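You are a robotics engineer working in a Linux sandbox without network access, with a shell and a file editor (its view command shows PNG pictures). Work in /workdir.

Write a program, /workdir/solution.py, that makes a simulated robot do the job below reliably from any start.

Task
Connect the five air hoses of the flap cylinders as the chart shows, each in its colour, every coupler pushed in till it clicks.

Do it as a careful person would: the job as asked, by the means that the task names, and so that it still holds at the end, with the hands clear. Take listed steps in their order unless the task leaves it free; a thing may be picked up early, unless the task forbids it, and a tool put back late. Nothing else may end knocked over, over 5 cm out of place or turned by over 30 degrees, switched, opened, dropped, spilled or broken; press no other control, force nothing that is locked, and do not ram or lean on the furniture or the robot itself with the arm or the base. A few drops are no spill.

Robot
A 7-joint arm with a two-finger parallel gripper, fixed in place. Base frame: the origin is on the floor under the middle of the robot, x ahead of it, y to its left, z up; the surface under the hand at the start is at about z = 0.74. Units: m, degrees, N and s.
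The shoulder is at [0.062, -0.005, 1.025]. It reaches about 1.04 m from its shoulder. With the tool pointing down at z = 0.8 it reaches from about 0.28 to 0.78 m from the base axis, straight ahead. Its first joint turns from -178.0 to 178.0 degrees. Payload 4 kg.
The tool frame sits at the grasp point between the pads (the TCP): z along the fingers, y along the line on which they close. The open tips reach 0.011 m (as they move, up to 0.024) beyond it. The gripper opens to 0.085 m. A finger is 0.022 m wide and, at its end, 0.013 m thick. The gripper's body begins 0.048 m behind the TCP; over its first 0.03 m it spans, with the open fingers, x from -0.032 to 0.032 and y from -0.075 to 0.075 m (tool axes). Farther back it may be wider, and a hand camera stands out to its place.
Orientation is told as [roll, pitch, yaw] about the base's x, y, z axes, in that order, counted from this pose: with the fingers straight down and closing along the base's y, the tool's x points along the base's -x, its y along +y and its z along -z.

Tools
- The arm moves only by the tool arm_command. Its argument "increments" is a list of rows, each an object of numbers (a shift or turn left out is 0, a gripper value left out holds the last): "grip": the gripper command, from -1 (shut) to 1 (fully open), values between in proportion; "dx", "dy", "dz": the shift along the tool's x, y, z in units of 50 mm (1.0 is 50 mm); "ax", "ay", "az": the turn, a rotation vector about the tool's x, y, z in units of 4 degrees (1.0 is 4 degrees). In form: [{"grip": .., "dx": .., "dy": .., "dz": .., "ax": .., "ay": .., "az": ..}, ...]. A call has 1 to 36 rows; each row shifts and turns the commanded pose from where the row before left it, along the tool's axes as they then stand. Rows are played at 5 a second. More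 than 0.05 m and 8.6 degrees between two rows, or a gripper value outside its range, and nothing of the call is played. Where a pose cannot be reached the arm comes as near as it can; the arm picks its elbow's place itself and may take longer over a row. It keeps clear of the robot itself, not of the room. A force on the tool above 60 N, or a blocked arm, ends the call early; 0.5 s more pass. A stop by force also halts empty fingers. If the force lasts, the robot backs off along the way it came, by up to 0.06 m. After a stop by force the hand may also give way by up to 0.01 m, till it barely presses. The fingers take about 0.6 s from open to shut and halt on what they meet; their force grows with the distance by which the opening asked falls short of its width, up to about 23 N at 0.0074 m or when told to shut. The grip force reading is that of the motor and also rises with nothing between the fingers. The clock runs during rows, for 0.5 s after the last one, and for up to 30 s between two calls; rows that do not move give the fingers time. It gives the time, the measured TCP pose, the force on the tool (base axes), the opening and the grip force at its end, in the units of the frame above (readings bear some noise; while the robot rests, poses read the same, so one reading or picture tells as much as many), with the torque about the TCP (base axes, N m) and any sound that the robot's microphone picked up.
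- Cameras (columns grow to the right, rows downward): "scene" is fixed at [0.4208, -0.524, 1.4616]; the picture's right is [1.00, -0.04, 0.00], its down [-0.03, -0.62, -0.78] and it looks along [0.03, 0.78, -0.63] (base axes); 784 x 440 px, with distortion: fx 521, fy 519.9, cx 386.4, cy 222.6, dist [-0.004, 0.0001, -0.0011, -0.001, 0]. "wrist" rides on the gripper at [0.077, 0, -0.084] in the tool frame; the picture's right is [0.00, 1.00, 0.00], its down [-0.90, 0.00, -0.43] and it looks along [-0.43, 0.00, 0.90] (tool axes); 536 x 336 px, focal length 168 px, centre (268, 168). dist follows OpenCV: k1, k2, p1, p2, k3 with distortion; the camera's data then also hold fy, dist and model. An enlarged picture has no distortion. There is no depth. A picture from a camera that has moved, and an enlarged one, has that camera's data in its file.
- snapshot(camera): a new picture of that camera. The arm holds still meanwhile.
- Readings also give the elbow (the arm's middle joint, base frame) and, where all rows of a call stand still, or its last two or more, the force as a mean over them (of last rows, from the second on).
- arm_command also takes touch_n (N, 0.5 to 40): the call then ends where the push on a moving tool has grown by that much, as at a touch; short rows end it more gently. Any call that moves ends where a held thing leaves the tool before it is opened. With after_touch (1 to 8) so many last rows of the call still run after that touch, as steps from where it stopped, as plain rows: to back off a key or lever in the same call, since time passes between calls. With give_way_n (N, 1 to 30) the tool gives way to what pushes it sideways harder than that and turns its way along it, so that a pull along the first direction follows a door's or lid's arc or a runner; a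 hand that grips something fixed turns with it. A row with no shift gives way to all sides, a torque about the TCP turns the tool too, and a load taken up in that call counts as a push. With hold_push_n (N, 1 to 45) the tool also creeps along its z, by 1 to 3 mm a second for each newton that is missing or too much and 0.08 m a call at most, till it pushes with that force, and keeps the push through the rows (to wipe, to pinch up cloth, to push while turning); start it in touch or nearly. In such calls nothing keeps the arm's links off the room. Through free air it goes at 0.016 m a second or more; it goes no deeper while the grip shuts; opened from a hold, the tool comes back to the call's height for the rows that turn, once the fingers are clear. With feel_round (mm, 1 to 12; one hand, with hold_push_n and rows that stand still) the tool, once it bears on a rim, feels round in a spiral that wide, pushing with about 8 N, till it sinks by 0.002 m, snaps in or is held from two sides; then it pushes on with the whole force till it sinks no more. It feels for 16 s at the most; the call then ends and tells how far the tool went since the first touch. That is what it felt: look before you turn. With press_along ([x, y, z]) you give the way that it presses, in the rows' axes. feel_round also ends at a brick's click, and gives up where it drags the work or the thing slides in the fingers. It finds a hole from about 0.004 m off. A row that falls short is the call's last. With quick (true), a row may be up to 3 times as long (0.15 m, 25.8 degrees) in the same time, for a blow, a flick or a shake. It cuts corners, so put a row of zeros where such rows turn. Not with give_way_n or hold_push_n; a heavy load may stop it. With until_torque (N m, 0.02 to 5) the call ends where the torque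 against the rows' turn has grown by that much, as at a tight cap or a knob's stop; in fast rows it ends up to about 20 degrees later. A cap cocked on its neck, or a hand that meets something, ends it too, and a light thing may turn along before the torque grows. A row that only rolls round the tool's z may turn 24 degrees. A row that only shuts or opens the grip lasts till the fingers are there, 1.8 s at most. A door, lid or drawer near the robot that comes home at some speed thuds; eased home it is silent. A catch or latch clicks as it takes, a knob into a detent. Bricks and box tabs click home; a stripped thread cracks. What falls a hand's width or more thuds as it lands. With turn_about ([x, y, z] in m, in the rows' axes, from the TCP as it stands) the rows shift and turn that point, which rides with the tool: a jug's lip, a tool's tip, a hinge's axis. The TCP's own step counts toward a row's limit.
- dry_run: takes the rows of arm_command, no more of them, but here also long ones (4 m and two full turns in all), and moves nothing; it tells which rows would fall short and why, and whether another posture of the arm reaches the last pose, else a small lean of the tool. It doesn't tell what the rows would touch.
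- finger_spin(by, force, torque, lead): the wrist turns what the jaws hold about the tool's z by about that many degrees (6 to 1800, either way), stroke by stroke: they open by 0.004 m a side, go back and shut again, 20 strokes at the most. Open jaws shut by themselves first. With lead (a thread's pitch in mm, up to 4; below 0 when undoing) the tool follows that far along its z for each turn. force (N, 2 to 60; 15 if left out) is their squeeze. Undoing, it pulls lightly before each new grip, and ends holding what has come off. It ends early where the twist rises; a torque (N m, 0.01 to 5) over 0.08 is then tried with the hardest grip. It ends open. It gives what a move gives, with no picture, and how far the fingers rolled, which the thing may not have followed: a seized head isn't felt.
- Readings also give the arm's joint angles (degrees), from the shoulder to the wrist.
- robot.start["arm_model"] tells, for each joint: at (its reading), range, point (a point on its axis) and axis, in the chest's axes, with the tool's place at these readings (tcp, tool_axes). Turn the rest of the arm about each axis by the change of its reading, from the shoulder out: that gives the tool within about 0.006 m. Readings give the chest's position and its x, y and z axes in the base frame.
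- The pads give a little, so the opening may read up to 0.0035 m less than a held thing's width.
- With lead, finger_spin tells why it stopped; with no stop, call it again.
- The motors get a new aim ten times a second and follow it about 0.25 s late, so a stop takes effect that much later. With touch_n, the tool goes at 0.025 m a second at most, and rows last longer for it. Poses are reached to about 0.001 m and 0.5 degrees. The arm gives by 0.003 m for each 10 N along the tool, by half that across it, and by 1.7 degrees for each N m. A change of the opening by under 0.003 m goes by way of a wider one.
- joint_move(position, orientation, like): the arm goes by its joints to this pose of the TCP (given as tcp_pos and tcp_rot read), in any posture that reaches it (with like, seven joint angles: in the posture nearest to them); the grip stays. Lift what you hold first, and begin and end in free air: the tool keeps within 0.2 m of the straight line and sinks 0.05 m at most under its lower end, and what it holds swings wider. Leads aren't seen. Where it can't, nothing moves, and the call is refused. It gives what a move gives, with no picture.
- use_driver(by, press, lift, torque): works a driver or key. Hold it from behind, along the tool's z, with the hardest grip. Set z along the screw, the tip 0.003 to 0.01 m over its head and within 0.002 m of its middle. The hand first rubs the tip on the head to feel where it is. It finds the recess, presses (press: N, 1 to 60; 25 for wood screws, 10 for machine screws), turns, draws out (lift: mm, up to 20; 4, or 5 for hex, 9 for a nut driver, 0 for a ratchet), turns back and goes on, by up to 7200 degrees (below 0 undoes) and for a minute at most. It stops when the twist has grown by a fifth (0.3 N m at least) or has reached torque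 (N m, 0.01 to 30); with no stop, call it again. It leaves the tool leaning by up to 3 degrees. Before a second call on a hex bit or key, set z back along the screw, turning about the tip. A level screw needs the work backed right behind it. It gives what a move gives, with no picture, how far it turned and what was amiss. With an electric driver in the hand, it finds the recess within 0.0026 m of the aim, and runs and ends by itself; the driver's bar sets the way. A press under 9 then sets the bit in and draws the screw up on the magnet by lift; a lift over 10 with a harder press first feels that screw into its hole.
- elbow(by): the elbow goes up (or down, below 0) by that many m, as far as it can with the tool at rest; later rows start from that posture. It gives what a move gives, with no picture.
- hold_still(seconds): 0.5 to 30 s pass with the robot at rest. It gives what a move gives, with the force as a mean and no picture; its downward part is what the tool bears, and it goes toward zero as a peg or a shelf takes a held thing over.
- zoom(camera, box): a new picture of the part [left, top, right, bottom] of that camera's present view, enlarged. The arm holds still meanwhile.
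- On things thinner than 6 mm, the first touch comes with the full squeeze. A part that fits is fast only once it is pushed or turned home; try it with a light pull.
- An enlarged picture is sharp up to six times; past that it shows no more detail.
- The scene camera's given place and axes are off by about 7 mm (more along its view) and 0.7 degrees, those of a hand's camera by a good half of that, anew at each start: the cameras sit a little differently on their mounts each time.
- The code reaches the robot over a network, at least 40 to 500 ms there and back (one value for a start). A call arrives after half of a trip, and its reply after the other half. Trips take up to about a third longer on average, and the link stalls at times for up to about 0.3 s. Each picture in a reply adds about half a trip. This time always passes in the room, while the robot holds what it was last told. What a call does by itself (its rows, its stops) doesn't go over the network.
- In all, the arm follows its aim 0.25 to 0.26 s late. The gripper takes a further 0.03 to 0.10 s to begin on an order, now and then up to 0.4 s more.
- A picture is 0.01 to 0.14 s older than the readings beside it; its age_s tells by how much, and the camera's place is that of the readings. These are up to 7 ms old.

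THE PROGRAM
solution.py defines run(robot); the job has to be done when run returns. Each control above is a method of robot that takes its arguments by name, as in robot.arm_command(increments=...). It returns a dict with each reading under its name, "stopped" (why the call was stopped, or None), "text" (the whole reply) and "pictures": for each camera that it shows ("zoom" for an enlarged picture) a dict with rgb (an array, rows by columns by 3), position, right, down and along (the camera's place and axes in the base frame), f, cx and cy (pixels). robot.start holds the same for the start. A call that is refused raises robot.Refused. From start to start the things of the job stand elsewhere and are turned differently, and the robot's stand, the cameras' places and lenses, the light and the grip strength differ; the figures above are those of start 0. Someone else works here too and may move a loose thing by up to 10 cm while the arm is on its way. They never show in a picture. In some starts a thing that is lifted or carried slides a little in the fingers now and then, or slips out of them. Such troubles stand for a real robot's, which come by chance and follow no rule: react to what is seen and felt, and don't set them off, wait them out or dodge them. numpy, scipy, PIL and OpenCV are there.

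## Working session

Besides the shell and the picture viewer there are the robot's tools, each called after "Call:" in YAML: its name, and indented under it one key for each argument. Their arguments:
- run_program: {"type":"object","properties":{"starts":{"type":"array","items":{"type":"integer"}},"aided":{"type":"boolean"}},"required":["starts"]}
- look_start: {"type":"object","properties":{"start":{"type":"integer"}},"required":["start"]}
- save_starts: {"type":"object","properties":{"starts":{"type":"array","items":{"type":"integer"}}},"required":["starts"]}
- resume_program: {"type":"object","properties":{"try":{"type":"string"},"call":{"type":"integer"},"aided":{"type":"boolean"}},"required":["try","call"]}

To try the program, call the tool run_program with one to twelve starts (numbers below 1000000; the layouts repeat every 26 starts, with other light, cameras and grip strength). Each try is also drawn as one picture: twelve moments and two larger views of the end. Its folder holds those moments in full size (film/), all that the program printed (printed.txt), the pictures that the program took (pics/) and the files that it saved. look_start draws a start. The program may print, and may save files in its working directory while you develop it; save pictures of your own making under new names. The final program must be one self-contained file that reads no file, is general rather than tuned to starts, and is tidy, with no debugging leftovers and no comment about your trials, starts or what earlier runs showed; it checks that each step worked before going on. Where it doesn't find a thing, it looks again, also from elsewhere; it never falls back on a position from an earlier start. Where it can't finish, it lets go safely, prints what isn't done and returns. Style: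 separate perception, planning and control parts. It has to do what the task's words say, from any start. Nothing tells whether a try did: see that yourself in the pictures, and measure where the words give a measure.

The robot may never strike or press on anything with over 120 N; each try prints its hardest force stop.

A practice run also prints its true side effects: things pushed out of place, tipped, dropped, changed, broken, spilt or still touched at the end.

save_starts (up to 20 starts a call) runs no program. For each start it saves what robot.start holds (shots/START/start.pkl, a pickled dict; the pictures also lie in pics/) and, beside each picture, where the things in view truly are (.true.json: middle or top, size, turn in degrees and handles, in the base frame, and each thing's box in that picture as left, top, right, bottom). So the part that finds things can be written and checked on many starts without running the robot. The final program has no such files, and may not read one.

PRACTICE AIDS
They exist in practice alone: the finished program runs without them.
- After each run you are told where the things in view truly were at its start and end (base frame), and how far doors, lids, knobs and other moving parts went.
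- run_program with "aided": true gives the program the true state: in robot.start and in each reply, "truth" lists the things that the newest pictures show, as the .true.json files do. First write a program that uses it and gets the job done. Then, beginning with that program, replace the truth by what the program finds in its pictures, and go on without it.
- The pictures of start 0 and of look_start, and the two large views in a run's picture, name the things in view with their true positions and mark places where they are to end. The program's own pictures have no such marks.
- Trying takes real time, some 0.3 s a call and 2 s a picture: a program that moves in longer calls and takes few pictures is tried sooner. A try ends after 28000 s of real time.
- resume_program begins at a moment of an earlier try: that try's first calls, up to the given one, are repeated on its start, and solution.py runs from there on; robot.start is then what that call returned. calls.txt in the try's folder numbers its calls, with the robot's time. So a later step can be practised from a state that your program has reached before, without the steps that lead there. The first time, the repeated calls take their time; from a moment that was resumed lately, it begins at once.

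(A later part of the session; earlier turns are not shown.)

```bash
cd /workdir; cat dev/src/30_coupler.py
```

```text
# ======================================================================================
# Perception: couplers
# ======================================================================================

# Places on a coupler (along its axis, across it) that have its colour, and ones that have not.
COLOURED_SPOTS = np.array([*product((-0.001, -0.008, -0.015), (-0.004, 0.0, 0.004)),
                           (-0.021, 0.0), (-0.027, 0.0), (-0.033, 0.0)])
PLAIN_SPOTS = np.array([*product((-0.001, -0.008, -0.015), (-0.0095, 0.0095)),
                        *product((0.008, 0.014), (-0.003, 0.0, 0.003)), (-0.031, -0.0075), (-0.031, 0.0075)])


def coupler_likeness(views, colour, middles, axes):
    """For each view and each pose of a coupler, how well the colours agree (1 at best); NaN out of view."""
    spots = np.vstack([COLOURED_SPOTS, PLAIN_SPOTS])
    weights = np.concatenate([np.full(len(COLOURED_SPOTS), 1 / len(COLOURED_SPOTS)),
                              np.full(len(PLAIN_SPOTS), -1.5 / len(PLAIN_SPOTS))])
    scores = []
    for view in views:
        side = unit(np.cross(axes, middles - view.place))
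        points = middles[:, None] + spots[:, :1] * axes[:, None] + spots[:, 1:] * side[:, None]
        values, shown = view.colour_at(colour, points)
        scores.append(np.where(shown.mean(axis=1) > 0.85, values @ weights, np.nan))
    return np.array(scores)


def agreed(scores):
    """One score from those of the views: two must see the thing, and the worst of more counts little."""
    ranked = -np.sort(-np.nan_to_num(scores, nan=-9.0), axis=0)
    others = ranked[2:]
    weights = 0.4 * (others > -9.0)
    return (ranked[:2].clip(-1).sum(axis=0) + (weights * others.clip(0)).sum(axis=0)) / (2 + weights.sum(axis=0))


def thick_spots(views, colour, rig):
    """Places at which the colour is as thick as a sleeve in two views or more, the likeliest first."""
    thickness = [cv2.distanceTransform((view.colours[colour] > 0.5).astype(np.uint8), cv2.DIST_L2, 5)
                 for view in views]
    found = []
    for view, thick in zip(views, thickness):
        smooth = cv2.GaussianBlur(thick, (0, 0), 1.5)
        rows, columns = np.nonzero((smooth == ndimage.maximum_filter(smooth, 9)) & (thick >= 2.0))
        depths = SLEEVE_RADIUS * view.focal[0] / thick[rows, columns, None] * np.linspace(0.6, 1.35, 120)
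        rays = view.rays(np.column_stack([columns, rows]))
        points = view.place + depths[..., None] * (rays / (rays @ view.axes[:, 2])[:, None])[:, None]
        fits = []
        for other, other_thick in zip(views, thickness):
            pixels = other.project(points)
            share = sample(other_thick, pixels) * other.pixel_size(points) / SLEEVE_RADIUS
            fits.append(np.where(other.shows(pixels), 1 - np.abs(share - 1), np.nan))
        free = (rig.clearance(points) > -0.002) | (rig.to_rig(points)[..., 1] < BENCH_FRONT)
        fit = np.where(free & (rig.chart_clearance(points) > 0.01), agreed(np.array(fits)), 0.0)
        found += [(row.max(), line[row.argmax()]) for row, line in zip(fit, points) if row.max() > 0.62]
    spots = []
    for _, point in sorted(found, key=lambda f: -f[0]):
        if all(np.linalg.norm(point - other) > 0.006 for other in spots):
            spots.append(point)
    return spots[:30]


def find_couplers(views, colour, rig):
    """The couplers of one colour that the views show, plugged or loose."""
    directions, shifts = spread_directions(400), np.array([0.003, 0.0075, 0.012])
    axes = np.repeat(directions, len(shifts), axis=0)
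    found = []
    for spot in thick_spots(views, colour, rig):
        middles = spot + axes * np.tile(shifts, len(directions))[:, None]
        scores = agreed(coupler_likeness(views, colour, middles, axes))
        if scores.max() > 0.5:
            coupler = fit_coupler(views, Coupler(colour, middles[scores.argmax()], axes[scores.argmax()]))
            found.append((likeness_of(views, coupler), coupler))
    couplers = []
    for score, coupler in sorted(found, key=lambda f: -f[0]):
        apart = all(np.linalg.norm(coupler.at(-0.008) - other.at(-0.008)) > 0.011 for other in couplers)
        sunk = rig.clearance(coupler.middle) < 0.0 and rig.to_rig(coupler.middle)[1] > BENCH_FRONT
        if score > 0.66 and apart and not sunk:
            couplers.append(coupler)
    return couplers


def settled(coupler, rig, slack):
    """The coupler laid flat on the bench, where it is seen to lie nearly so."""
    rest = rig.origin[2] + BENCH_Z + SLEEVE_RADIUS
    heights = coupler.at(np.array([SLEEVE_BACK, NUT_FACE]))[:, 2] - rest
    if heights.max() > slack or heights.min() < -0.006:
        return coupler
    return Coupler(coupler.colour, np.append(coupler.middle[:2], rest), unit(coupler.axis * [1, 1, 0]))


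def unseated(views, bench, suspect):
    """The ports in view whose coupler is missing or, where that is suspected, stands proud."""
    ports = []
    for port, colour in bench.plugged.items():
        seat = bench.rig.seated(port, colour)
        showing = [view for view in views if view.shows(view.project(seat.middle), 25)]
        if len(showing) >= 2:
            sleeve = seat.at(np.linspace(SLEEVE_BACK, -0.006, 7))
            there = np.median([view.colour_at(colour, sleeve)[0].mean() for view in showing]) > 0.3
            if not there or suspect and fit_coupler(showing, seat).middle[2] - seat.middle[2] > 0.003:
                ports.append(port)
    return ports


def likeness_of(views, coupler):
    return float(agreed(coupler_likeness(views, coupler.colour, coupler.middle[None], coupler.axis[None]))[0])


def flank(view, coupler, ends, radii, count):
    """Points of the outline of a cylinder or cone on the coupler's axis, with their outward directions."""
    to_camera = view.place - coupler.middle
    height = to_camera @ coupler.axis
    level_part = to_camera - height * coupler.axis
    near, slope = unit(level_part), (radii[1] - radii[0]) / (ends[1] - ends[0])
    cosine = (radii[0] + slope * (height - ends[0])) / max(np.linalg.norm(level_part), 1e-6)
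    if abs(cosine) > 0.85:
        return np.zeros((0, 3)), np.zeros((0, 3))
    shares = np.tile(np.linspace(0.0, 1.0, count + 2)[1:-1], 2)
    radial = cosine * near + np.outer(np.repeat([-1, 1], count) * np.sqrt(1 - cosine ** 2), np.cross(coupler.axis, near))
    points = coupler.at(ends[0] + shares * (ends[1] - ends[0])) + (radii[0] + shares * (radii[1] - radii[0]))[:, None] * radial
    return points, unit(radial - slope * coupler.axis)


def rim(view, coupler, along, radius, count):
    """Points of the near half of a circle on the coupler, with the directions across it toward the tip."""
    to_camera = view.place - coupler.middle
    near = unit(to_camera - (to_camera @ coupler.axis) * coupler.axis)
    angles = np.arcsin(np.linspace(-0.9, 0.9, count))
    radial = np.outer(np.cos(angles), near) + np.outer(np.sin(angles), np.cross(coupler.axis, near))
    points = coupler.at(along) + radius * radial
    outward = unit(np.cross(np.cross(coupler.axis, radial), points - view.place))
    return points, outward * np.sign(outward @ coupler.axis)[:, None]


def coloured_outline(view, coupler):
    parts = [flank(view, coupler, (SLEEVE_BACK, SLEEVE_FRONT), (SLEEVE_RADIUS, SLEEVE_RADIUS), 8),
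             flank(view, coupler, (CONE_BACK, SLEEVE_BACK), (CONE_RADIUS, SLEEVE_RADIUS), 3),
             rim(view, coupler, SLEEVE_FRONT, SLEEVE_RADIUS, 9)]
    return np.vstack([points for points, _ in parts]), np.vstack([outward for _, outward in parts])


def colour_edges(view, colour, points, outward, reach):
    """How far out from each point the colour ends, and how clearly it does (0 to 1)."""
    steps = np.linspace(-reach, reach, 25)
    values, shown = view.colour_at(colour, points[:, None] + steps[:, None] * outward[:, None])
    drop = np.clip(values[:, :-1] - values[:, 1:], 0.0, None)
    middles = (steps[:-1] + steps[1:]) / 2
    width = 1.5 * view.pixel_size(points)[:, None] + reach / 12
    nearby = np.exp(-0.5 * ((middles[:, None] - middles) / width[..., None]) ** 2)
    best = middles[(np.einsum("nij,nj->ni", nearby, drop) * (1 - 0.4 * np.abs(middles) / reach)).argmax(axis=1)]
    drop *= np.abs(middles - best[:, None]) < 2 * width
    total = drop.sum(axis=1)
    return drop @ middles / np.maximum(total, 1e-6), ramp(total, 0.3, 0.7) * shown.all(axis=1)


def nudged(coupler, points, outward, offsets, weights, shifts, spins):
    """The coupler moved, by the given kinds of shift and spin, so that its outline goes out by the offsets."""
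    lever = 0.02
    effect = np.hstack([outward @ shifts.T, np.cross(points - coupler.middle, outward) @ spins.T / lever])
    motion, trust = np.zeros(effect.shape[1]), np.ones(len(offsets))
    for _ in range(6):
        weighted = effect * (weights ** 2 * trust)[:, None]
        motion = np.linalg.solve(weighted.T @ effect + np.eye(len(motion)) / 0.003 ** 2, weighted.T @ offsets)
        errors = np.abs(effect @ motion - offsets) * weights
        trust = 1 / (1 + (errors / max(1.0, 2 * np.median(errors))) ** 2)
    spin = np.degrees(motion[len(shifts):] @ spins / lever)
    return Coupler(coupler.colour, coupler.middle + motion[:len(shifts)] @ shifts, turn(spin) @ coupler.axis)


def fit_coupler(views, coupler, reaches=(0.004, 0.003, 0.002, 0.002, 0.0015)):
    """The coupler moved till its coloured outline lies on the edges in the views."""
    for reach in reaches:
        parts = []
        for view in views:
            points, outward = coloured_outline(view, coupler)
            offsets, clear = colour_edges(view, coupler.colour, points, outward, reach)
            parts.append((points, outward, offsets, clear / (0.5 * np.abs(view.pixel_size(points)) + 0.0002)))
        coupler = nudged(coupler, *map(np.concatenate, zip(*parts)), np.eye(3), np.array(across(coupler.axis)))
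    return coupler


def sharp_edges(view, coupler):
    """The edges of a held coupler that the pads leave in clear view, in short pieces; the sleeve's front first."""
    parts = [rim(view, coupler, SLEEVE_FRONT, SLEEVE_RADIUS, 45),
             rim(view, coupler, SLEEVE_BACK, SLEEVE_RADIUS, 27),
             rim(view, coupler, CONE_BACK, CONE_RADIUS, 9),
             rim(view, coupler, TIP, TIP_RADIUS, 9),
             flank(view, coupler, (0.012, 0.015), (NIPPLE_RADIUS, NIPPLE_RADIUS), 9),
             flank(view, coupler, (0.0178, TAPER), (NIPPLE_RADIUS, NIPPLE_RADIUS), 9),
             flank(view, coupler, (TAPER, TIP), (NIPPLE_RADIUS, TIP_RADIUS), 9),
             flank(view, coupler, (CONE_BACK, SLEEVE_BACK), (CONE_RADIUS, SLEEVE_RADIUS), 9)]
    return [np.vstack(column).reshape(-1, 9, 3) for column in zip(*parts)]


def edge_offsets(view, coupler, reach):
    """For each piece of edge: its middle, its outward direction, how far out the picture has it and how clearly."""
    points, outward = sharp_edges(view, coupler)
    steps = np.arange(-reach, reach + 0.01, 0.25)
    size = view.pixel_size(coupler.middle)
    values = sample(view.smooth, view.project(points[:, :, None] + size * steps[:, None] * outward[:, :, None]),
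                    cv2.INTER_CUBIC)
    values[:5] -= values[:5].mean(axis=-1, keepdims=True)
    contrast, steps = np.sqrt(distance(values[:, :, 4:], values[:, :, :-4])).mean(axis=1), steps[2:-2]
    best = (contrast * np.exp(-0.5 * (steps / reach) ** 2)).argmax(axis=1)
    peaks = contrast[np.arange(len(best)), best]
    weights = (contrast - 0.7 * peaks[:, None]).clip(1e-9) * (np.abs(steps - steps[best, None]) < 1.6)
    clear = ramp(peaks ** 2, 1.5, 10.0) * view.shows(view.project(points), 2).all(axis=1)
    return points.mean(axis=1), unit(outward.mean(axis=1)), size * (weights @ steps) / weights.sum(axis=1), clear


def fit_edges(view, coupler, reaches, floor):
    """The held coupler moved onto the picture's edges, and the share of its edges above a floor that agree."""
    size = view.pixel_size(coupler.middle)
    spins = np.array([view.tool().axes[:, 1], 0.1 * unit(view.place - coupler.middle)])
    for reach in reaches:
        points, outward, offsets, clear = edge_offsets(view, coupler, reach)
        weights = clear * (points[:, 2] > floor) / (0.3 * size)
        coupler = nudged(coupler, points, outward, offsets, weights, np.eye(3), spins)
    points, _, offsets, clear = edge_offsets(view, coupler, 4)
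    agreeing = ramp(clear, 0.0, 0.4) * ramp(np.abs(offsets) / size, 1.6, 0.6)
    return agreeing[points[:, 2] > floor].mean() if (points[:, 2] > floor).any() else 0.0, coupler


def fit_held(view, guess, floor=0.0):
    """The coupler between the pads, fitted to one close picture; None where it doesn't fit."""
    along = np.arange(-0.02, 0.02, 0.0003)
    bulge, closing = unit(view.place - guess.middle), view.tool().axes[:, 1]
    coloured = view.colour_at(guess.colour, guess.at(along) + SLEEVE_RADIUS * bulge)[0] - 0.5
    middle = guess.at(along[np.cumsum(coloured).argmax()] - SLEEVE_FRONT)
    axis = unit(guess.axis - (guess.axis @ closing) * closing)
    fits = [fit_edges(view, guess, (6, 4, 4), floor)]
    for deeper, pivot in product((0.0, -0.004, 0.004), (0, -8, 8, -18, 18, -30, 30)):
        if fits[-1][0] > 0.9:
            break
        slid = Coupler(guess.colour, middle - deeper * bulge, turn(pivot * closing) @ axis)
        fits.append(fit_edges(view, slid, (12, 8, 5, 4, 4), floor))
    support, coupler = max(fits, key=lambda fit: fit[0])
    return coupler if support > 0.65 else None


# ======================================================================================
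# Perception: hoses
# ======================================================================================

def hose_evidence(views, colour, points):
    """For each view, how much the points look like the middle of a hose of the colour; NaN out of view."""
    scores = []
    for view in views:
        pixels = view.project(points)
        own, covered = (sample(image, pixels) for image in view.hose_maps[colour])
        scores.append(np.where(view.shows(pixels) & (view.depth(points) > 0.03), np.maximum(own, 0.5 * covered), np.nan))
    return np.array(scores)


def trace_hose(views, coupler, rig):
    """The line of the hose from a coupler on, a hose's length long, and how clearly each point is seen."""
    step, beam = 0.008, 250
    bends = np.array([(0.0, 0.0)] + [(np.tan(np.radians(bend)) * np.cos(side), np.tan(np.radians(bend)) * np.sin(side))
                                     for bend, count in ((6, 6), (13, 10), (22, 12))
                                     for side in np.arange(count) * 2 * np.pi / count])
    bend_cost = 3.0 * dot(bends, bends)
    lines, headings, totals = coupler.at(CONE_BACK)[None, None], -coupler.axis[None], np.zeros(1)
    for _ in range(round(HOSE_LENGTH / step)):
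        first, second = across(headings)
        onward = unit(headings[:, None] + bends[:, :1] * first[:, None] + bends[:, 1:] * second[:, None])
        points = lines[:, -1, None] + step * onward
        gain = np.nan_to_num(hose_evidence(views, coupler.colour, points), nan=0.45).mean(axis=0)
        sunk = ramp(rig.clearance(points), 0.002, -0.004) * (rig.to_rig(points)[..., 1] > BENCH_FRONT)
        scores = (totals[:, None] + gain - sunk - bend_cost).ravel()
        points, onward = points.reshape(-1, 3), onward.reshape(-1, 3)
        order = np.argsort(-scores)[:8 * beam]
        cells = np.hstack([points[order] / 0.002, onward[order] / 0.25]).round().astype(int) @ 1009 ** np.arange(6)
        kept = order[np.sort(np.unique(cells, return_index=True)[1])[:beam]]
        lines = np.concatenate([lines[kept // len(bends)], points[kept, None]], axis=1)
        headings, totals = onward[kept], scores[kept]
    return lines[0], agreed(hose_evidence(views, coupler.colour, lines[0]))


def seen_part(line, evidence):
    """The line up to where it is lost from sight for long."""
    lost = np.flatnonzero(ndimage.uniform_filter1d(evidence.clip(0), 7, mode="nearest") < 0.4)
    return line[:max(lost[0] - 1, 2)] if len(lost) else line


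def find_hoses(views, bench):
    """The hoses that the views show."""
    rig, plugged, hoses = bench.rig, bench.plugged, []
    for colour in COLOURS:
        seats = {rig.seated(port, colour): port for port in plugged if plugged[port] == colour}
        loose = [settled(coupler, rig, 0.004) for coupler in find_couplers(views, colour, rig)
                 if all(distance(coupler.middle, seat.middle) > 0.012 for seat in seats)]
        ends = [seat for seat in seats if sum(view.shows(view.project(seat.middle)) for view in views) >= 2] + loose
        lines, partners = {}, {}
        for end in ends:
            if end in partners:
                continue
            line, evidence = trace_hose(views, end, rig)
            lines[end] = seen_part(line, evidence)
            gaps = {other: distance(line[-6:], other.at(CONE_BACK)).min() for other in [*seats, *loose]
                    if other is not end and other not in partners and (line[-4] - line[-7]) @ other.axis > 0}
            partner = min(gaps, key=gaps.get, default=None)
            if partner and gaps[partner] < 0.018 and evidence.clip(0).mean() > 0.55:
                partners[end], partners[partner] = partner, end
                lines[end] = line[:len(line) - 5 + distance(line[-6:], partner.at(CONE_BACK)).argmin()]
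                lines.pop(partner, None)
        for end, line in lines.items():
            both = [end] + ([partners[end]] if end in partners else [])
            hoses.append(Hose(colour, line, [c for c in both if c not in seats], [seats[c] for c in both if c in seats]))
    return hoses
```

```bash
cd /workdir; cat dev/src/40_room.py dev/src/45_joints.py dev/src/50_path.py
```

```text
# ======================================================================================
# Planning: room and reach
# ======================================================================================

@lru_cache
def hand_boxes(opening):
    """The hand as boxes in the tool frame; the first two are the fingers."""
    half = opening / 2
    pairs = [((-0.011, half, -0.013), (0.011, half + 0.013, PAD_END - 0.013 * (opening / FULL_OPENING) ** 4)),
             ((-0.0135, half, -0.036), (0.0135, half + 0.034, -0.018)),
             ((-0.0195, 0.004, -0.08), (0.0195, half + 0.012, -0.022)),
             ((-0.0135, 0.03, -0.051), (0.0135, 0.048 + 0.65 * half, -0.034)),
             ((-0.0135, 0.03, -0.088), (0.0135, 0.066 + 0.2 * half, -0.051))]
    mirrored = [box for low, high in pairs
                for box in ((low, high), ((low[0], -high[1], low[2]), (high[0], -low[1], high[2])))]
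    return np.array([*mirrored,
                     ((-0.032, -0.04, -0.075), (0.032, 0.04, -0.048)),      # palm
                     ((-0.0375, -0.0375, -0.14), (0.0375, 0.0375, -0.07)),  # body
                     ((-0.045, -0.045, -0.33), (0.045, 0.045, -0.14)),      # wrist
                     ((-0.06, -0.02, -0.125), (-0.036, 0.02, -0.085)),      # plug box
                     ((0.036, -0.014, -0.12), (0.095, 0.014, -0.083)),      # camera
                     ((0.035, -0.045, -0.17), (0.075, 0.045, -0.135))])     # vision module


@lru_cache
def hand_points(opening):
    """Points on the fingers, and points on the rest of the hand."""
    def surface(low, high):
        spacing = 0.012 if high[2] > -0.04 else 0.02 if high[2] > -0.14 else 0.045
        grid = np.array(list(product(*(np.linspace(a, b, int((b - a) / spacing) + 2) for a, b in zip(low, high)))))
        return grid[np.any((grid == low) | (grid == high), axis=1)]

    parts = [surface(*box) for box in hand_boxes(opening)]
    return np.vstack(parts[:2]), np.vstack(parts[2:])


@dataclass
class Room:
    """The gaps that a pose leaves: fingers and the rest of the hand, to fixed and to loose things."""
    fingers_fixed: float
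    hand_fixed: float
    fingers_loose: float
    hand_loose: float

    @property
    def fixed(self):
        return min(self.fingers_fixed, self.hand_fixed)

    @property
    def loose(self):
        return min(self.fingers_loose, self.hand_loose)


class Obstacles:
    """The rig with its plugged couplers, which the hand must miss, and the hoses, which it should."""

    def __init__(self, bench, without=None):
        along = np.linspace(CONE_BACK + 0.005, TIP - 0.005, 8)
        hoses = [hose for hose in bench.hoses if hose is not without]
        self.rig = bench.rig
        self.seats = np.array([self.rig.seated(port, None).at(along) for port in bench.plugged]).reshape(-1, 3)
        lines = [np.vstack([hose.line, (hose.line[1:] + hose.line[:-1]) / 2]) for hose in hoses]
        couplers = [coupler.at(along) for hose in hoses for coupler in hose.loose if coupler is not without]
        self.loose = np.vstack([np.zeros((0, 3)), *lines, *couplers])
        self.radii = np.repeat([HOSE_RADIUS, SLEEVE_RADIUS], [sum(map(len, lines)), sum(map(len, couplers))])

    def room(self, pose, opening, held=None):
        opening = round(opening, 3)
        fingers, hand = hand_points(opening)
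        if held is not None:
            fingers = np.vstack([fingers, held.at(np.array([0.0, NUT_FACE, TIP + NIPPLE_RADIUS]))])
        near = distance(self.loose, pose.to_base([0.0, 0.0, -0.1])) < 0.2
        fixed, loose = [], []
        for points, boxes in ((fingers, hand_boxes(opening)[:2]), (hand, hand_boxes(opening)[2:])):
            points = pose.to_base(points)
            low = points[points[:, 2] < points[:, 2].min() + 0.09]
            fixed.append(min(self.rig.clearance(low).min(), self.rig.chart_clearance(points).min(),
                             box_distance(pose.to_tool(self.seats), boxes).min(initial=1.0) - SLEEVE_RADIUS))
            loose.append((box_distance(pose.to_tool(self.loose[near]), boxes) - self.radii[near]).min(initial=1.0))
        return Room(*fixed, *loose)


def crowding(gap, wanted):
    """Nothing where a gap is as wide as wanted, 1 where it is closed."""
    return np.maximum(1.0 - gap / wanted, 0.0) ** 2


def bearing_of(pose):
    return azimuth_of(pose.wrist() - SHOULDER)


def winding_of(pose, near=180.0):
    """The tool's yaw against the arm's plane; the last joint's range ends at about 0 and 360."""
    return near + wrapped(pose.yaw_and_swing()[0] - bearing_of(pose) - near)


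def overwound(winding):
    return max(abs(winding - 180.0) - 160.0, 0.0) / 40.0


def strain(pose):
    """How near the arm is to its limits at a pose: 0 with room to spare, 1 or more out of reach."""
    to_wrist = pose.wrist() - SHOULDER
    span, way = np.linalg.norm(to_wrist), unit(to_wrist)
    along = (UPPER_ARM ** 2 - FOREARM ** 2 + span ** 2) / (2 * span)
    elbow = along * way + np.sqrt(max(UPPER_ARM ** 2 - along ** 2, 0.0)) * unit(UP - way * way[2])
    bend = angle_between(to_wrist - elbow, pose.axes[:, 2])
    return max((0.34 - span) / 0.045, (span - 0.67) / 0.055, (bend - 100.0) / 17.0, 0.0)


def clear_of_shoulder(pose):
    """The pose, raised and moved outward where the wrist would come too near the shoulder."""
    to_wrist = pose.wrist() - SHOULDER
    way = unit(unit(to_wrist) * [1, 1, 0] + UP)
    lacking = 0.315 ** 2 - to_wrist @ to_wrist
    return pose if lacking <= 0 else pose.shifted(way * (np.sqrt((to_wrist @ way) ** 2 + lacking) - to_wrist @ way))


class Linkage:
    """The arm's joints, and where they put the tool."""

    def __init__(self, start):
        model = start["arm_model"]
        chest = Pose(np.array(start["chest position"]), np.array(start["chest axes"]).T)
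        self.at, self.limits = np.array(model["at"]), np.array(model["range"]).T
        self.points, self.axes = chest.to_base(model["point"]), unit(model["axis"] @ chest.axes.T)
        self.tool = Pose.read(start)

    def place(self, joints):
        """The tool's pose, and its shift and spin for a radian of each joint."""
        link, points, axes = Pose(np.zeros(3), np.eye(3)), [], []
        for point, axis, rotation in zip(self.points, self.axes, turn(self.axes * (joints - self.at)[:, None])):
            points.append(link.to_base(point))
            axes.append(link.axes @ axis)
            link = Pose(link.to_base(point - rotation @ point), link.axes @ rotation)
        pose = Pose(link.to_base(self.tool.place), link.axes @ self.tool.axes)
        return pose, np.vstack([np.cross(axes, pose.place - points).T, np.transpose(axes)])

    def reach(self, joints, goal, free=1.0):
        """The joints after the least motion of the free ones to a pose, or None."""
        for _ in range(20):
            pose, rates = self.place(joints)
            error = np.concatenate([goal.place - pose.place, Rotation.from_matrix(goal.axes @ pose.axes.T).as_rotvec()])
            if np.linalg.norm(error) < 0.002:
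                return joints
            rates = rates * free
            step = np.degrees(rates.T @ np.linalg.solve(rates @ rates.T + 1e-4 * np.eye(6), error))
            joints = joints + step / max(np.abs(step).max() / 25.0, 1.0)
        return None

    def posture(self, pose, swivel=0.0):
        """The joints for a pose with the elbow up, or swivelled by so much; None where it is out of reach."""
        seed = np.array([bearing_of(pose), 20.0, swivel, 90.0, 0.0, 70.0, winding_of(pose) - 180.0])
        joints = self.reach(seed, pose, np.arange(7) != 2)
        return None if joints is None or self.awkwardness(wrapped(joints)[None]) == np.inf else wrapped(joints)

    def awkwardness(self, track):
        """How near a row of postures comes to the joints' ends, and how fast it swings them."""
        margins = np.minimum(track - self.limits[0], self.limits[1] - track).min(axis=0)
        if margins.min() < 2.0:
            return np.inf
        fastest = np.abs(np.diff(track, axis=0)).max(initial=0.0)
        sideways = np.abs(track[:, 2]).max()
        return (3 * crowding(margins, np.array([25, 20, 25, 8, 30, 12, 30])).sum()
                + (fastest / 35.0) ** 2 + (sideways / 110.0) ** 4)

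    def rehearse(self, poses):
        """The best posture from which to go through the poses, with its awkwardness."""
        options = [(np.inf, None)]
        for swivel in (0.0, 35.0, -35.0):
            track = [self.posture(poses[0], swivel)]
            for pose in poses[1:]:
                if track[-1] is not None:
                    track.append(self.reach(track[-1], pose))
            if track[-1] is not None:
                options.append((self.awkwardness(np.array(track)) + abs(swivel) / 350.0, track[0]))
            if options[-1][0] < 0.3:
                break
        return min(options, key=lambda option: option[0])

    def halfway(self, first, second):
        """A posture between two that has the tool no lower than they have."""
        floor = min(self.place(joints)[0].place[2] for joints in (first, second))
        joints = (first + second) / 2
        for _ in range(30):
            pose, rates = self.place(joints)
            if pose.place[2] < floor:
                joints = joints + 2.0 * unit(rates[2] * [0, 1, 0, 1, 0, 0, 0])
        return joints


# ======================================================================================
# Planning: paths
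# ======================================================================================

def path(start, goal, yaw_turn=0.0, step=0.04, turn_step=8.0):
    """Poses, one a row, that ease from start to goal, turning by about so much round the vertical."""
    (yaw, swing), (goal_yaw, goal_swing) = start.yaw_and_swing(), goal.yaw_and_swing()
    yaw_turn += wrapped(goal_yaw - yaw - yaw_turn)

    def at(share):
        return Pose.compose(start.place + share * (goal.place - start.place),
                            yaw + share * yaw_turn, swing + share * (goal_swing - swing))

    axes = Rotation.from_matrix([at(share).axes for share in np.linspace(0.0, 1.0, 13)])
    fastest_turn = 12 * np.degrees((axes[:-1].inv() * axes[1:]).magnitude().max())
    rows = max(distance(goal.place, start.place) / step, fastest_turn / turn_step)
    count = int(np.ceil(rows)) + 1 if rows > 1 else 1
    speeds = np.minimum(np.minimum(np.arange(1, count + 1), np.arange(count, 0, -1)), 2)
    return [at(share) for share in np.cumsum(speeds) / speeds.sum()]


def path_through(*stops, step=0.02):
    return [pose for start, goal in zip(stops, stops[1:]) for pose in path(start, goal, step=step)]


def carrying_route(obstacles, start, goal, yaw_turn, held):
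    """A path that rises, crosses and sinks, as low as the things on the bench allow; None if there is none."""
    speed, opening = {"step": 0.025, "turn_step": 6.0}, 2 * SLEEVE_RADIUS
    ends = [obstacles.room(pose, opening, held) for pose in (start, goal)]
    fixed_gap = min(0.02, *(0.7 * room.fixed - 0.001 for room in ends))
    loose_gap = min(0.02, *(room.loose - 0.004 for room in ends))
    lowest, found = min(start.place[2], goal.place[2]), []
    for height in np.arange(lowest, max(obstacles.rig.origin[2] + 0.16, lowest) + 0.001, 0.035):
        first, second = (pose.shifted(max(height - pose.place[2], 0.0) * UP) for pose in (start, goal))
        crossing = [clear_of_shoulder(pose) for pose in path(first, second, yaw_turn, **speed)]
        poses = ((path(start, first, **speed) if height > start.place[2] else []) + crossing
                 + (path(crossing[-1], goal, **speed) if distance(crossing[-1].place, goal.place) > 1e-6 else []))
        rooms = [obstacles.room(pose, opening, held) for pose in poses]
        if min(room.fixed for room in rooms) >= fixed_gap:
            lacking = sum(max(loose_gap - room.loose, 0.0) for room in rooms)
            if lacking == 0:
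                return poses
            found.append((lacking + 0.05 * height, poses))
    return min(found, key=lambda f: f[0])[1] if found else None


def retreat(pose):
    """Poses in which the hand draws back along its fingers, trailing behind the wrist, till it is high up."""
    goal = np.append(SHOULDER[:2] + 0.4 * level(bearing_of(pose))[:2], SAFE_HEIGHT + WRIST_BEHIND_TCP + 0.05)
    poses = [pose]
    for step in np.minimum(0.01 + 0.004 * np.arange(30), 0.035):
        if pose.place[2] >= SAFE_HEIGHT:
            break
        way = unit(unit(goal - pose.wrist()) - ramp(step, 0.04, 0.015) * 1.5 * pose.axes[:, 2])
        wrist = clear_of_shoulder(pose.shifted(step * way)).wrist()
        fingers = unit(pose.place - wrist)
        pose = Pose(wrist + WRIST_BEHIND_TCP * fingers, turn_onto(pose.axes[:, 2], fingers) @ pose.axes)
        poses.append(pose)
    return poses


def approach(pose, winding):
    """Poses that come down from high up to a pose at which the hand is wound by about so much."""
    poses = retreat(pose)[::-1]
    winding = winding_of(poses[0], winding)
    unwound = poses[0].turned(np.clip(winding, 35.0, 325.0) - winding)
    return [unwound, *path(unwound, poses[0]), *poses[1:]]


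# ======================================================================================
# Planning: where to look from
# ======================================================================================

def looking_pose(rig, target, slant, yaw, span, above_axis=18.0):
    """The tool's pose at which the camera sees the target clear of the fingers.

    The line of sight slants from straight down toward the rig's back and right; the yaw is against the rig.
    """
    sight = turn(slant[0] * rig.right - slant[1] * rig.back) @ -UP
    axes = Pose.compose(np.zeros(3), rig.yaw + 90.0 + yaw, np.zeros(3)).axes
    axes = turn_onto(axes @ CAMERA_AXES @ turn([above_axis, 0.0, 0.0])[:, 2], sight) @ axes
    return clear_of_shoulder(Pose(target - span * sight - axes @ CAMERA_PLACE, axes))


def viewpoints(linkage, rig, target, slants, span, yaw=180.0, lowest=SAFE_HEIGHT, above_axis=18.0):
    """Postures from which a place is seen along about the given lines of sight."""
    def tour(change):
        poses = [looking_pose(rig, target, np.add(slant, change[:2]), yaw + change[2], span, above_axis)
                 for slant in slants]
        return [pose.shifted(pose.axes[:, 2] * max(lowest - pose.place[2], 0.0) / pose.axes[2, 2]) for pose in poses]

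    def cost(change):
        return np.sum((np.array(change) / 25.0) ** 2) + sum(
            8 * strain(pose) ** 2 + 8 * overwound(winding_of(pose)) + 3 * crowding(distance(pose.wrist()[:2], SHOULDER[:2]), 0.2)
            for pose in tour(change))

    best = []
    for change in sorted(product((0, -10, 10, -20, 20), (0, -12, 12, 24), (0, -20, 20)), key=cost)[:15]:
        best = max(best, [joints for joints in map(linkage.posture, tour(change)) if joints is not None], key=len)
        if len(best) == len(slants):
            break
    return best
```

```bash
cd /workdir; cat dev/src/55_grasp.py
```

```text
# ======================================================================================
# Planning: grasps
# ======================================================================================

LEANS = (38.0, 45.0, 52.0)
ROLLS = (0, 4, -4, 9, -9, 18, -18, 32, -32, 48, -48, 65, -65, 85, -85, 110, -110, 135, -135, 160, -160)
TOE_PLACE = 0.0065       # how far along the coupler the pads reach
STAND_OFF = 0.04


@dataclass
class Grasp:
    """A way to take a coupler: the fingers lean toward its tip, and the camera is on the tip's side."""
    coupler: Coupler
    lean: float
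    side: np.ndarray
    opening: float
    pose: Pose
    cost: float

    @property
    def held(self):
        return self.coupler.in_tool(self.pose)

    def backed(self, span):
        """The pose that far back on the way in."""
        return self.pose.shifted(-span * unit(self.side + self.lean / 150.0 * self.coupler.axis - 0.4 * UP))


def grasp_of(coupler, lean, side, obstacles, least_depth=0.0038):
    """The deepest grasp from one side with the opening that fits best, or None."""
    side = unit(side - (side @ coupler.axis) * coupler.axis)
    sine, cosine = np.sin(np.radians(lean)), np.cos(np.radians(lean))
    x, z = cosine * coupler.axis - sine * side, cosine * side + sine * coupler.axis
    axes = np.column_stack([x, np.cross(z, x), z])
    if z[2] > -0.3:
        return None

    def pose_at(depth):
        heel = coupler.at(TOE_PLACE - 2 * PAD_HALF_WIDTH * cosine) + depth * side
        return Pose(heel - axes @ [-PAD_HALF_WIDTH, 0.0, PAD_END], axes)

    if strain(pose_at(0.007)) > 1:
        return None
    best = None
    for opening, narrowness in ((0.032, 0.0), (0.024, 0.3), (0.019, 1.0)):
        fingers, depths = hand_points(opening)[0], np.arange(0.011, least_depth, -0.0004)
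        tips = pose_at(0.0).to_base(fingers[fingers[:, 2] > 0.01])
        free = obstacles.rig.clearance(tips + depths[:, None, None] * side).min(axis=1) > 0.0003
        if not free.any():
            continue
        depth = depths[free.argmax()]
        grasp = Grasp(coupler, lean, side, opening, pose_at(depth), 0.0)
        rooms = [obstacles.room(grasp.backed(span), opening) for span in (0.0, 0.012, 0.026, STAND_OFF)]
        fingers_fixed, hand_fixed, fingers_loose, hand_loose = np.min([astuple(room) for room in rooms], axis=0)
        if fingers_fixed < 0.0002 or hand_fixed < 0.002 or fingers_loose < -0.002 or hand_loose < -0.012:
            continue
        grasp.cost = (narrowness + 2 * crowding(depth, 0.009) + 2 * crowding(hand_fixed, 0.012)
                      + 1.5 * crowding(fingers_loose, 0.004) + 0.7 * crowding(hand_loose, 0.01)
                      + strain(grasp.pose) ** 2)
        best = grasp if best is None or grasp.cost < best.cost else best
        if fingers_loose > 0.004 and depth > 0.006 and hand_fixed > 0.008:
            break
    return best


def grasps_of(coupler, obstacles, leans=LEANS, rolls=ROLLS, side=None, least_depth=0.0038):
    """The grasps that have room, rolled round the coupler from a side, or from above."""
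    side = unit(coupler.axis[2] * coupler.axis - UP + [1e-4, 0.0, 0.0]) if side is None else side
    grasps = [grasp_of(coupler, lean, turn(roll * coupler.axis) @ side, obstacles, least_depth)
              for lean, roll in product(leans, rolls)]
    return [grasp for grasp in grasps if grasp is not None]


def adapted(grasp, seen, obstacles):
    """The best grasp like a planned one for the coupler as it is seen from near by, or None."""
    side = turn_onto(grasp.coupler.axis, seen.axis) @ grasp.side
    options = grasps_of(seen, obstacles, grasp.lean + np.array([0, -4, 4]), (0, 4, -4, 8, -8, 14, -14), side)
    return min(options, default=None, key=lambda option: option.cost + ((option.lean - grasp.lean) / 8.0) ** 2
               + (angle_between(option.side, side) / 25.0) ** 2)


def side_look(grasp, obstacles):
    """A pose before the stand-off from which the coupler is seen from another side."""
    poses = [clear_of_shoulder(grasp.backed(STAND_OFF + 0.02).shifted(rise * UP + aside * grasp.pose.axes[:, 1]))
             for rise in (0.03, 0.06) for aside in (0.07, -0.07)]

    def cost(pose):
        rooms = [obstacles.room(step, grasp.opening) for step in [pose, *path(pose, grasp.backed(STAND_OFF), step=0.02)]]
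        return strain(pose) + max(4 * crowding(room.fixed, 0.02) + crowding(room.loose, 0.015) for room in rooms)

    return min(poses, key=cost)


def lifted(grasp, rig):
    """The pose in which a thing that was just taken is clear of the blocks."""
    start = grasp.backed(0.01)
    return clear_of_shoulder(start.shifted(max(rig.origin[2] + 0.055 - grasp.coupler.middle[2], 0.02) * UP))


# ======================================================================================
# Planning: plugging a coupler in
# ======================================================================================

RELEASE_OPENING = 0.026
GATE_AHEAD, GATE_ABOVE = 0.05, 0.03
ARCH_SPAN = 0.24         # how far from an upright coupler the hose's other end comes to stand


def upright_pose(held, heading, tip):
    """The tool's pose at which the held coupler points straight down with its tip at a place."""
    side = unit(np.cross(held.axis, [0.0, 1.0, 0.0]))
    in_tool = np.column_stack([held.axis, side, np.cross(held.axis, side)])
    axes = np.column_stack([-UP, level(heading), np.cross(-UP, level(heading))]) @ in_tool.T
    return Pose(tip - axes @ held.at(TIP), axes)


@dataclass
class Seating:
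    """The poses in which a held coupler is brought before a port, over it and home."""
    port: str
    heading: float
    gate: Pose
    hover: Pose
    home: Pose
    cost: float = 0.0


def seating_of(held, port, heading, obstacles):
    """The seating with the fingers pointing along a heading, or None where there is no room for it."""
    mouth = obstacles.rig.port(port)
    gate, hover, home = (upright_pose(held, heading, mouth + offset) for offset in (
        GATE_ABOVE * UP - GATE_AHEAD * level(heading), 0.012 * UP, (SEATED_HEIGHT - TIP) * UP))
    if strain(home) > 0.9:
        return None
    gate = clear_of_shoulder(gate)
    rooms = [obstacles.room(pose, RELEASE_OPENING) for pose in (home, hover, gate)]
    hand_fixed = min(room.hand_fixed for room in rooms)
    if hand_fixed < 0.004 or min(room.fingers_fixed for room in rooms) < 0.001:
        return None
    return Seating(port, heading, gate, hover, home,
                   2 * crowding(hand_fixed, 0.018) + 0.4 * crowding(min(room.loose for room in rooms), 0.012)
                   + strain(home) ** 2 + (wrapped(heading - obstacles.rig.yaw - 90.0) / 75.0) ** 2)


def far_end(hose, coupler):
    """Where the hose's other end is, as far as that is known."""
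    if hose.whole:
        return max(hose.line[[0, -1]], key=lambda end: distance(end, coupler.middle))
    return hose.line[-1] + (HOSE_LENGTH - 0.008 * len(hose.line)) * unit((hose.line[-1] - coupler.middle) * [1, 1, 0])


def trailed(end, stops):
    """Where a hose's loose end comes to stand when the other is carried upright through the stops."""
    for start, goal in zip(stops, stops[1:]):
        for place in np.linspace(start, goal, 12):
            away = (end - place) * [1, 1, 0]
            span = np.linalg.norm(away)
            end = end + unit(away) * (np.clip(span, ARCH_SPAN - 0.02, ARCH_SPAN + 0.02) - span)
    return end


def lies_under(hose, hoses):
    """Whether another loose hose lies across this one."""
    for other in hoses:
        if other is not hose and not other.ports:
            gaps = hose.line[:, None] - other.line
            if np.any((np.linalg.norm(gaps[..., :2], axis=-1) < 0.006) & (gaps[..., 2] < -0.003)):
                return True
    return False


def gap_on_bench(points, obstacles):
    """The level distance of points from the nearest hose or coupler that lies low."""
    low = obstacles.loose[obstacles.rig.to_rig(obstacles.loose)[:, 2] < 0.0]
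    return distance(points[..., None, :2], low[:, :2]).min(axis=-1, initial=1.0)


def trailing_cost(end, port, other_port, obstacles):
    """How badly a hose's loose end would stand for being plugged in next."""
    rig = obstacles.rig
    wanted = azimuth_of(np.sign(PORTS[other_port][0] - PORTS[port][0]) * rig.right - 0.7 * rig.back)
    return ((wrapped(azimuth_of(end - rig.port(port)) - wanted) / 45.0) ** 2 + 6.0 * (port == "AIR")
            + 4.0 * ramp(rig.to_rig(end)[1], -0.06, -0.02) + crowding(gap_on_bench(end, obstacles), 0.035))


@dataclass
class Plugging:
    """How one coupler gets into one port: the hand's winding at the grasp, and its turn on the way."""
    link: Link
    hose: Hose
    grasp: Grasp
    seating: Seating
    winding: float
    yaw_turn: float
    cost: float

    def carry(self, bench, start, held, seating):
        """The way from a lifted pose to over the port, or None."""
        poses = carrying_route(Obstacles(bench, self.hose), start, seating.gate, self.yaw_turn, held)
        return poses and poses + path(seating.gate, seating.hover, step=0.015)

    def poses(self, bench):
        """The first pose near the coupler and all after it, or None."""
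        grasp, seating = self.grasp, self.seating
        look, up = side_look(grasp, Obstacles(bench, grasp.coupler)), lifted(grasp, bench.rig)
        carry = self.carry(bench, up, grasp.held, seating)
        return carry and [look, *path_through(look, grasp.backed(STAND_OFF), grasp.pose, up), *carry,
                          *retreat(seating.home)[:5]]

    def resembles(self, other):
        return (self.grasp.coupler is other.grasp.coupler and self.seating.port == other.seating.port
                and abs(self.winding - other.winding) < 20 and abs(self.seating.heading - other.seating.heading) < 15)


def pluggings(link, hose, bench):
    """All ways to plug a loose coupler of the hose into an open port of the link."""
    rig, others, plans = bench.rig, Obstacles(bench, hose), []
    for coupler in hose.loose:
        grasps, end = grasps_of(coupler, Obstacles(bench, coupler)), far_end(hose, coupler)
        for port, other_port in (link.ports, link.ports[::-1]):
            if port in bench.plugged or not grasps:
                continue
            mouth, new_end = rig.port(port), end
            cost = 2.5 * sum(distance(place, coupler.middle) < 0.015 for place in bench.mishaps)
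            if not hose.ports:
                new_end = trailed(end, [coupler.middle, mouth - GATE_AHEAD * rig.back, mouth])
                cost += (trailing_cost(new_end, port, other_port, others) + distance(coupler.middle, mouth) / 0.3
                         + lies_under(hose, bench.hoses))
            trailing, new_trailing = azimuth_of(end - coupler.middle), azimuth_of(new_end - mouth)
            seatings = {}
            for grasp in grasps:
                if grasp.lean not in seatings:
                    found = (seating_of(grasp.held, port, rig.yaw + 90.0 + off, others) for off in range(-90, 91, 10))
                    seatings[grasp.lean] = [seating for seating in found if seating is not None]
                before = wrapped(grasp.pose.yaw_and_swing()[0] - trailing)
                for seating in seatings[grasp.lean]:
                    after = wrapped(seating.heading - new_trailing)
                    yaw_turn = after - before + wrapped(new_trailing - trailing)
                    change = yaw_turn - wrapped(bearing_of(seating.home) - bearing_of(grasp.pose))
                    winding = winding_of(grasp.pose, 180.0 - change / 2)
                    wound = max(overwound(winding), overwound(winding + change))
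                    if max(abs(before), abs(after)) <= 130 and wound < 1.5:
                        plans.append(Plugging(link, hose, grasp, seating, winding, yaw_turn, (
                            cost + grasp.cost + seating.cost + wound ** 2 + 0.2 * ((grasp.lean - 45.0) / 7.0) ** 2
                            + 0.3 * ((after - before) / 90.0) ** 2 + ((abs(after) - 70.0) / 45.0) ** 2)))
    return plans


# ======================================================================================
# Planning: laying a hose's end out in the open
# ======================================================================================

@dataclass
class Shifting:
    """How a hose is pinched near an end, and the pose in which it is let go."""
    hose: Hose
    grasp: Grasp
    width: float
    goal: Pose
    winding: float
    yaw_turn: float
    cost: float

    def carry(self, bench):
        """The way from the pinch to over the goal."""
        over_plate = bench.rig.to_rig(self.hose.line)[:, 1].max() > -0.03 and not self.hose.ports
        height = max(self.grasp.pose.place[2], self.goal.place[2]) + (0.09 if over_plate else 0.045)
        first, second = (clear_of_shoulder(pose.shifted((height - pose.place[2]) * UP))
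                         for pose in (self.grasp.pose, self.goal))
        return (path(self.grasp.pose, first, step=0.015) + path(first, second, self.yaw_turn, 0.02, 6.0)
                + path(second, self.goal.shifted(0.02 * UP), step=0.015))

    def poses(self, bench):
        """The first pose near the hose and all after it, or None."""
        first, carry = self.grasp.backed(STAND_OFF), self.carry(bench)
        obstacles = Obstacles(bench)
        if min(obstacles.room(pose, self.width).fixed for pose in carry) < 0.0:
            return None
        return [first, *path_through(first, self.grasp.pose), *carry, self.goal]

    def resembles(self, other):
        return distance(self.grasp.pose.place, other.grasp.pose.place) < 0.02 and abs(self.winding - other.winding) < 25


def open_places(hose, end, pointing, bench):
    """The best places on the bench for a hose's end, each with the turn that it gets and a cost."""
    rig, others, places = bench.rig, Obstacles(bench, hose), []
    grid = plane_grid(rig.to_base([0.0, 0.0, BENCH_Z]), rig.right, rig.back,
                      np.arange(-0.42, 0.421, 0.02), np.arange(-0.21, -0.099, 0.015)).reshape(-1, 3)
    for place in grid[(distance(grid[:, :2], end[:2]) > 0.03) & (distance(grid[:, :2], end[:2]) < 0.4)]:
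        cost = (distance(place[:2], end[:2]) / 0.15) ** 2 + ((rig.to_rig(place)[1] + 0.15) / 0.08) ** 2
        if hose.ports:
            port = rig.port(hose.ports[0])
            turns = [wrapped(azimuth_of(place - port) - azimuth_of(end - port))]
            cost += ((distance(place[:2], port[:2]) - ARCH_SPAN + 0.01) / 0.015) ** 2
        else:
            turns = [0.0, 25.0, -25.0, 55.0, -55.0]
        for yaw_turn in turns:
            way = level(pointing + yaw_turn)
            stretch = place + np.outer([-0.06, -0.03, 0.0, 0.025, 0.05], way)
            places.append((cost + 5 * crowding(gap_on_bench(stretch, others) + [0.02, 0.01, 0, 0, 0.005], 0.04).max()
                           + (yaw_turn / 70.0) ** 2 + (not hose.ports) * 3 * (way @ rig.back) ** 2
                           + 4 * ramp(rig.to_rig(stretch[2:])[:, 1].max(), -0.1, -0.06), place, yaw_turn))
    return sorted(places, key=lambda p: p[0])[:1]


def shiftings(hose, bench):
    """All ways to lay a loose end of the hose where there is room to take its coupler."""
    floor, plans = bench.rig.origin[2] + BENCH_Z, []
    lines = [hose.line[::-1]] if hose.ports else [hose.line, hose.line[::-1]] if hose.whole else [hose.line]
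    for line in (line for line in lines if len(line) > 6):
        pinches = [(grasp, 2 * SLEEVE_RADIUS, 0.0) for coupler in hose.loose if distance(coupler.middle, line[0]) < 0.05
                   for axis in (coupler.axis, -coupler.axis)
                   for grasp in grasps_of(replace(coupler, middle=coupler.at(-0.006), axis=axis),
                                          Obstacles(bench, coupler), (0.0, 20.0), ROLLS[:7], least_depth=0.0013)]
        for k in range(3, min(len(line) - 2, 22), 2):
            for axis in np.outer([1, -1], unit(line[k - 2] - line[k + 2])):
                pinches += [(grasp, 2 * HOSE_RADIUS, (k / 14.0) ** 2) for grasp in grasps_of(
                    Coupler(hose.colour, line[k], axis), Obstacles(bench), (0.0, 25.0), (0, 18, -18), least_depth=0.0013)]
        for cost, place, yaw_turn in open_places(hose, line[0], azimuth_of(line[0] - line[5]), bench):
            for grasp, width, remoteness in pinches:
                goal = Pose(place + turn(yaw_turn * UP) @ (grasp.pose.place - line[0]), grasp.pose.turned(yaw_turn).axes)
                lowest = goal.to_base(hand_points(0.032)[0])[:, 2].min()
                goal = goal.shifted(max(floor + 0.002 - lowest, 0.03 * bool(hose.ports)) * UP)
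                winding = winding_of(grasp.pose, 180.0 - yaw_turn / 2)
                failures = sum(distance(mishap, grasp.coupler.middle) < 0.012 for mishap in bench.mishaps)
                plans.append(Shifting(hose, grasp, width, goal, winding, yaw_turn, (
                    cost + grasp.cost + remoteness + 1.5 * failures + strain(goal) ** 2
                    + 2 * max(overwound(winding), overwound(winding + yaw_turn)))))
    return plans


# ======================================================================================
# Planning: what to do next
# ======================================================================================

@dataclass
class Errand:
    """A plan that the arm's joints allow: the posture to begin in, the way down and the poses after it."""
    plan: object
    posture: np.ndarray
    way_down: list
    onward: list
    cost: float


def errands(plans, bench, linkage):
    """The best of the plans that the arm's joints allow, from the cheapest on."""
    tried, found = [], []
    for plan in sorted(plans, key=lambda p: p.cost):
        if len(tried) == 25 or len(found) > 2 and plan.cost > min(errand.cost for errand in found):
            break
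        if any(map(plan.resembles, tried)):
            continue
        tried.append(plan)
        if poses := plan.poses(bench):
            way_down, obstacles = approach(poses[0], plan.winding), Obstacles(bench)
            rooms = [obstacles.room(pose, plan.grasp.opening) for pose in way_down]
            awkwardness, posture = linkage.rehearse(way_down + poses[1:])
            if posture is not None and awkwardness < np.inf and min(room.fixed for room in rooms) > 0.004:
                found.append(Errand(plan, posture, way_down, poses[1:],
                                    plan.cost + awkwardness + 0.5 * max(crowding(room.loose, 0.01) for room in rooms)))
    return sorted(found, key=lambda errand: errand.cost)


def next_links(links, bench):
    """The links to work on now: a half-done one, else the one at the back, else those of one side."""
    for wanted in (bench.done_ends, lambda link: "AIR" in link.ports, lambda link: link.middle < 0):
        if any(map(wanted, links)):
            return list(filter(wanted, links))
    return links


def hose_for(link, hoses, bench, farthest):
    """The hose that hangs in a port of the link, else the nearest free one of its colour; or None."""
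    def offset(hose):
        return abs(bench.rig.to_rig(hose.line)[:, 0].mean() - link.middle) + 0.1 * (not hose.whole)

    return min((hose for hose in hoses if hose.colour == link.colour and hose.ports == bench.done_ends(link)
                and (hose.ports or offset(hose) < farthest)), key=offset, default=None)
```

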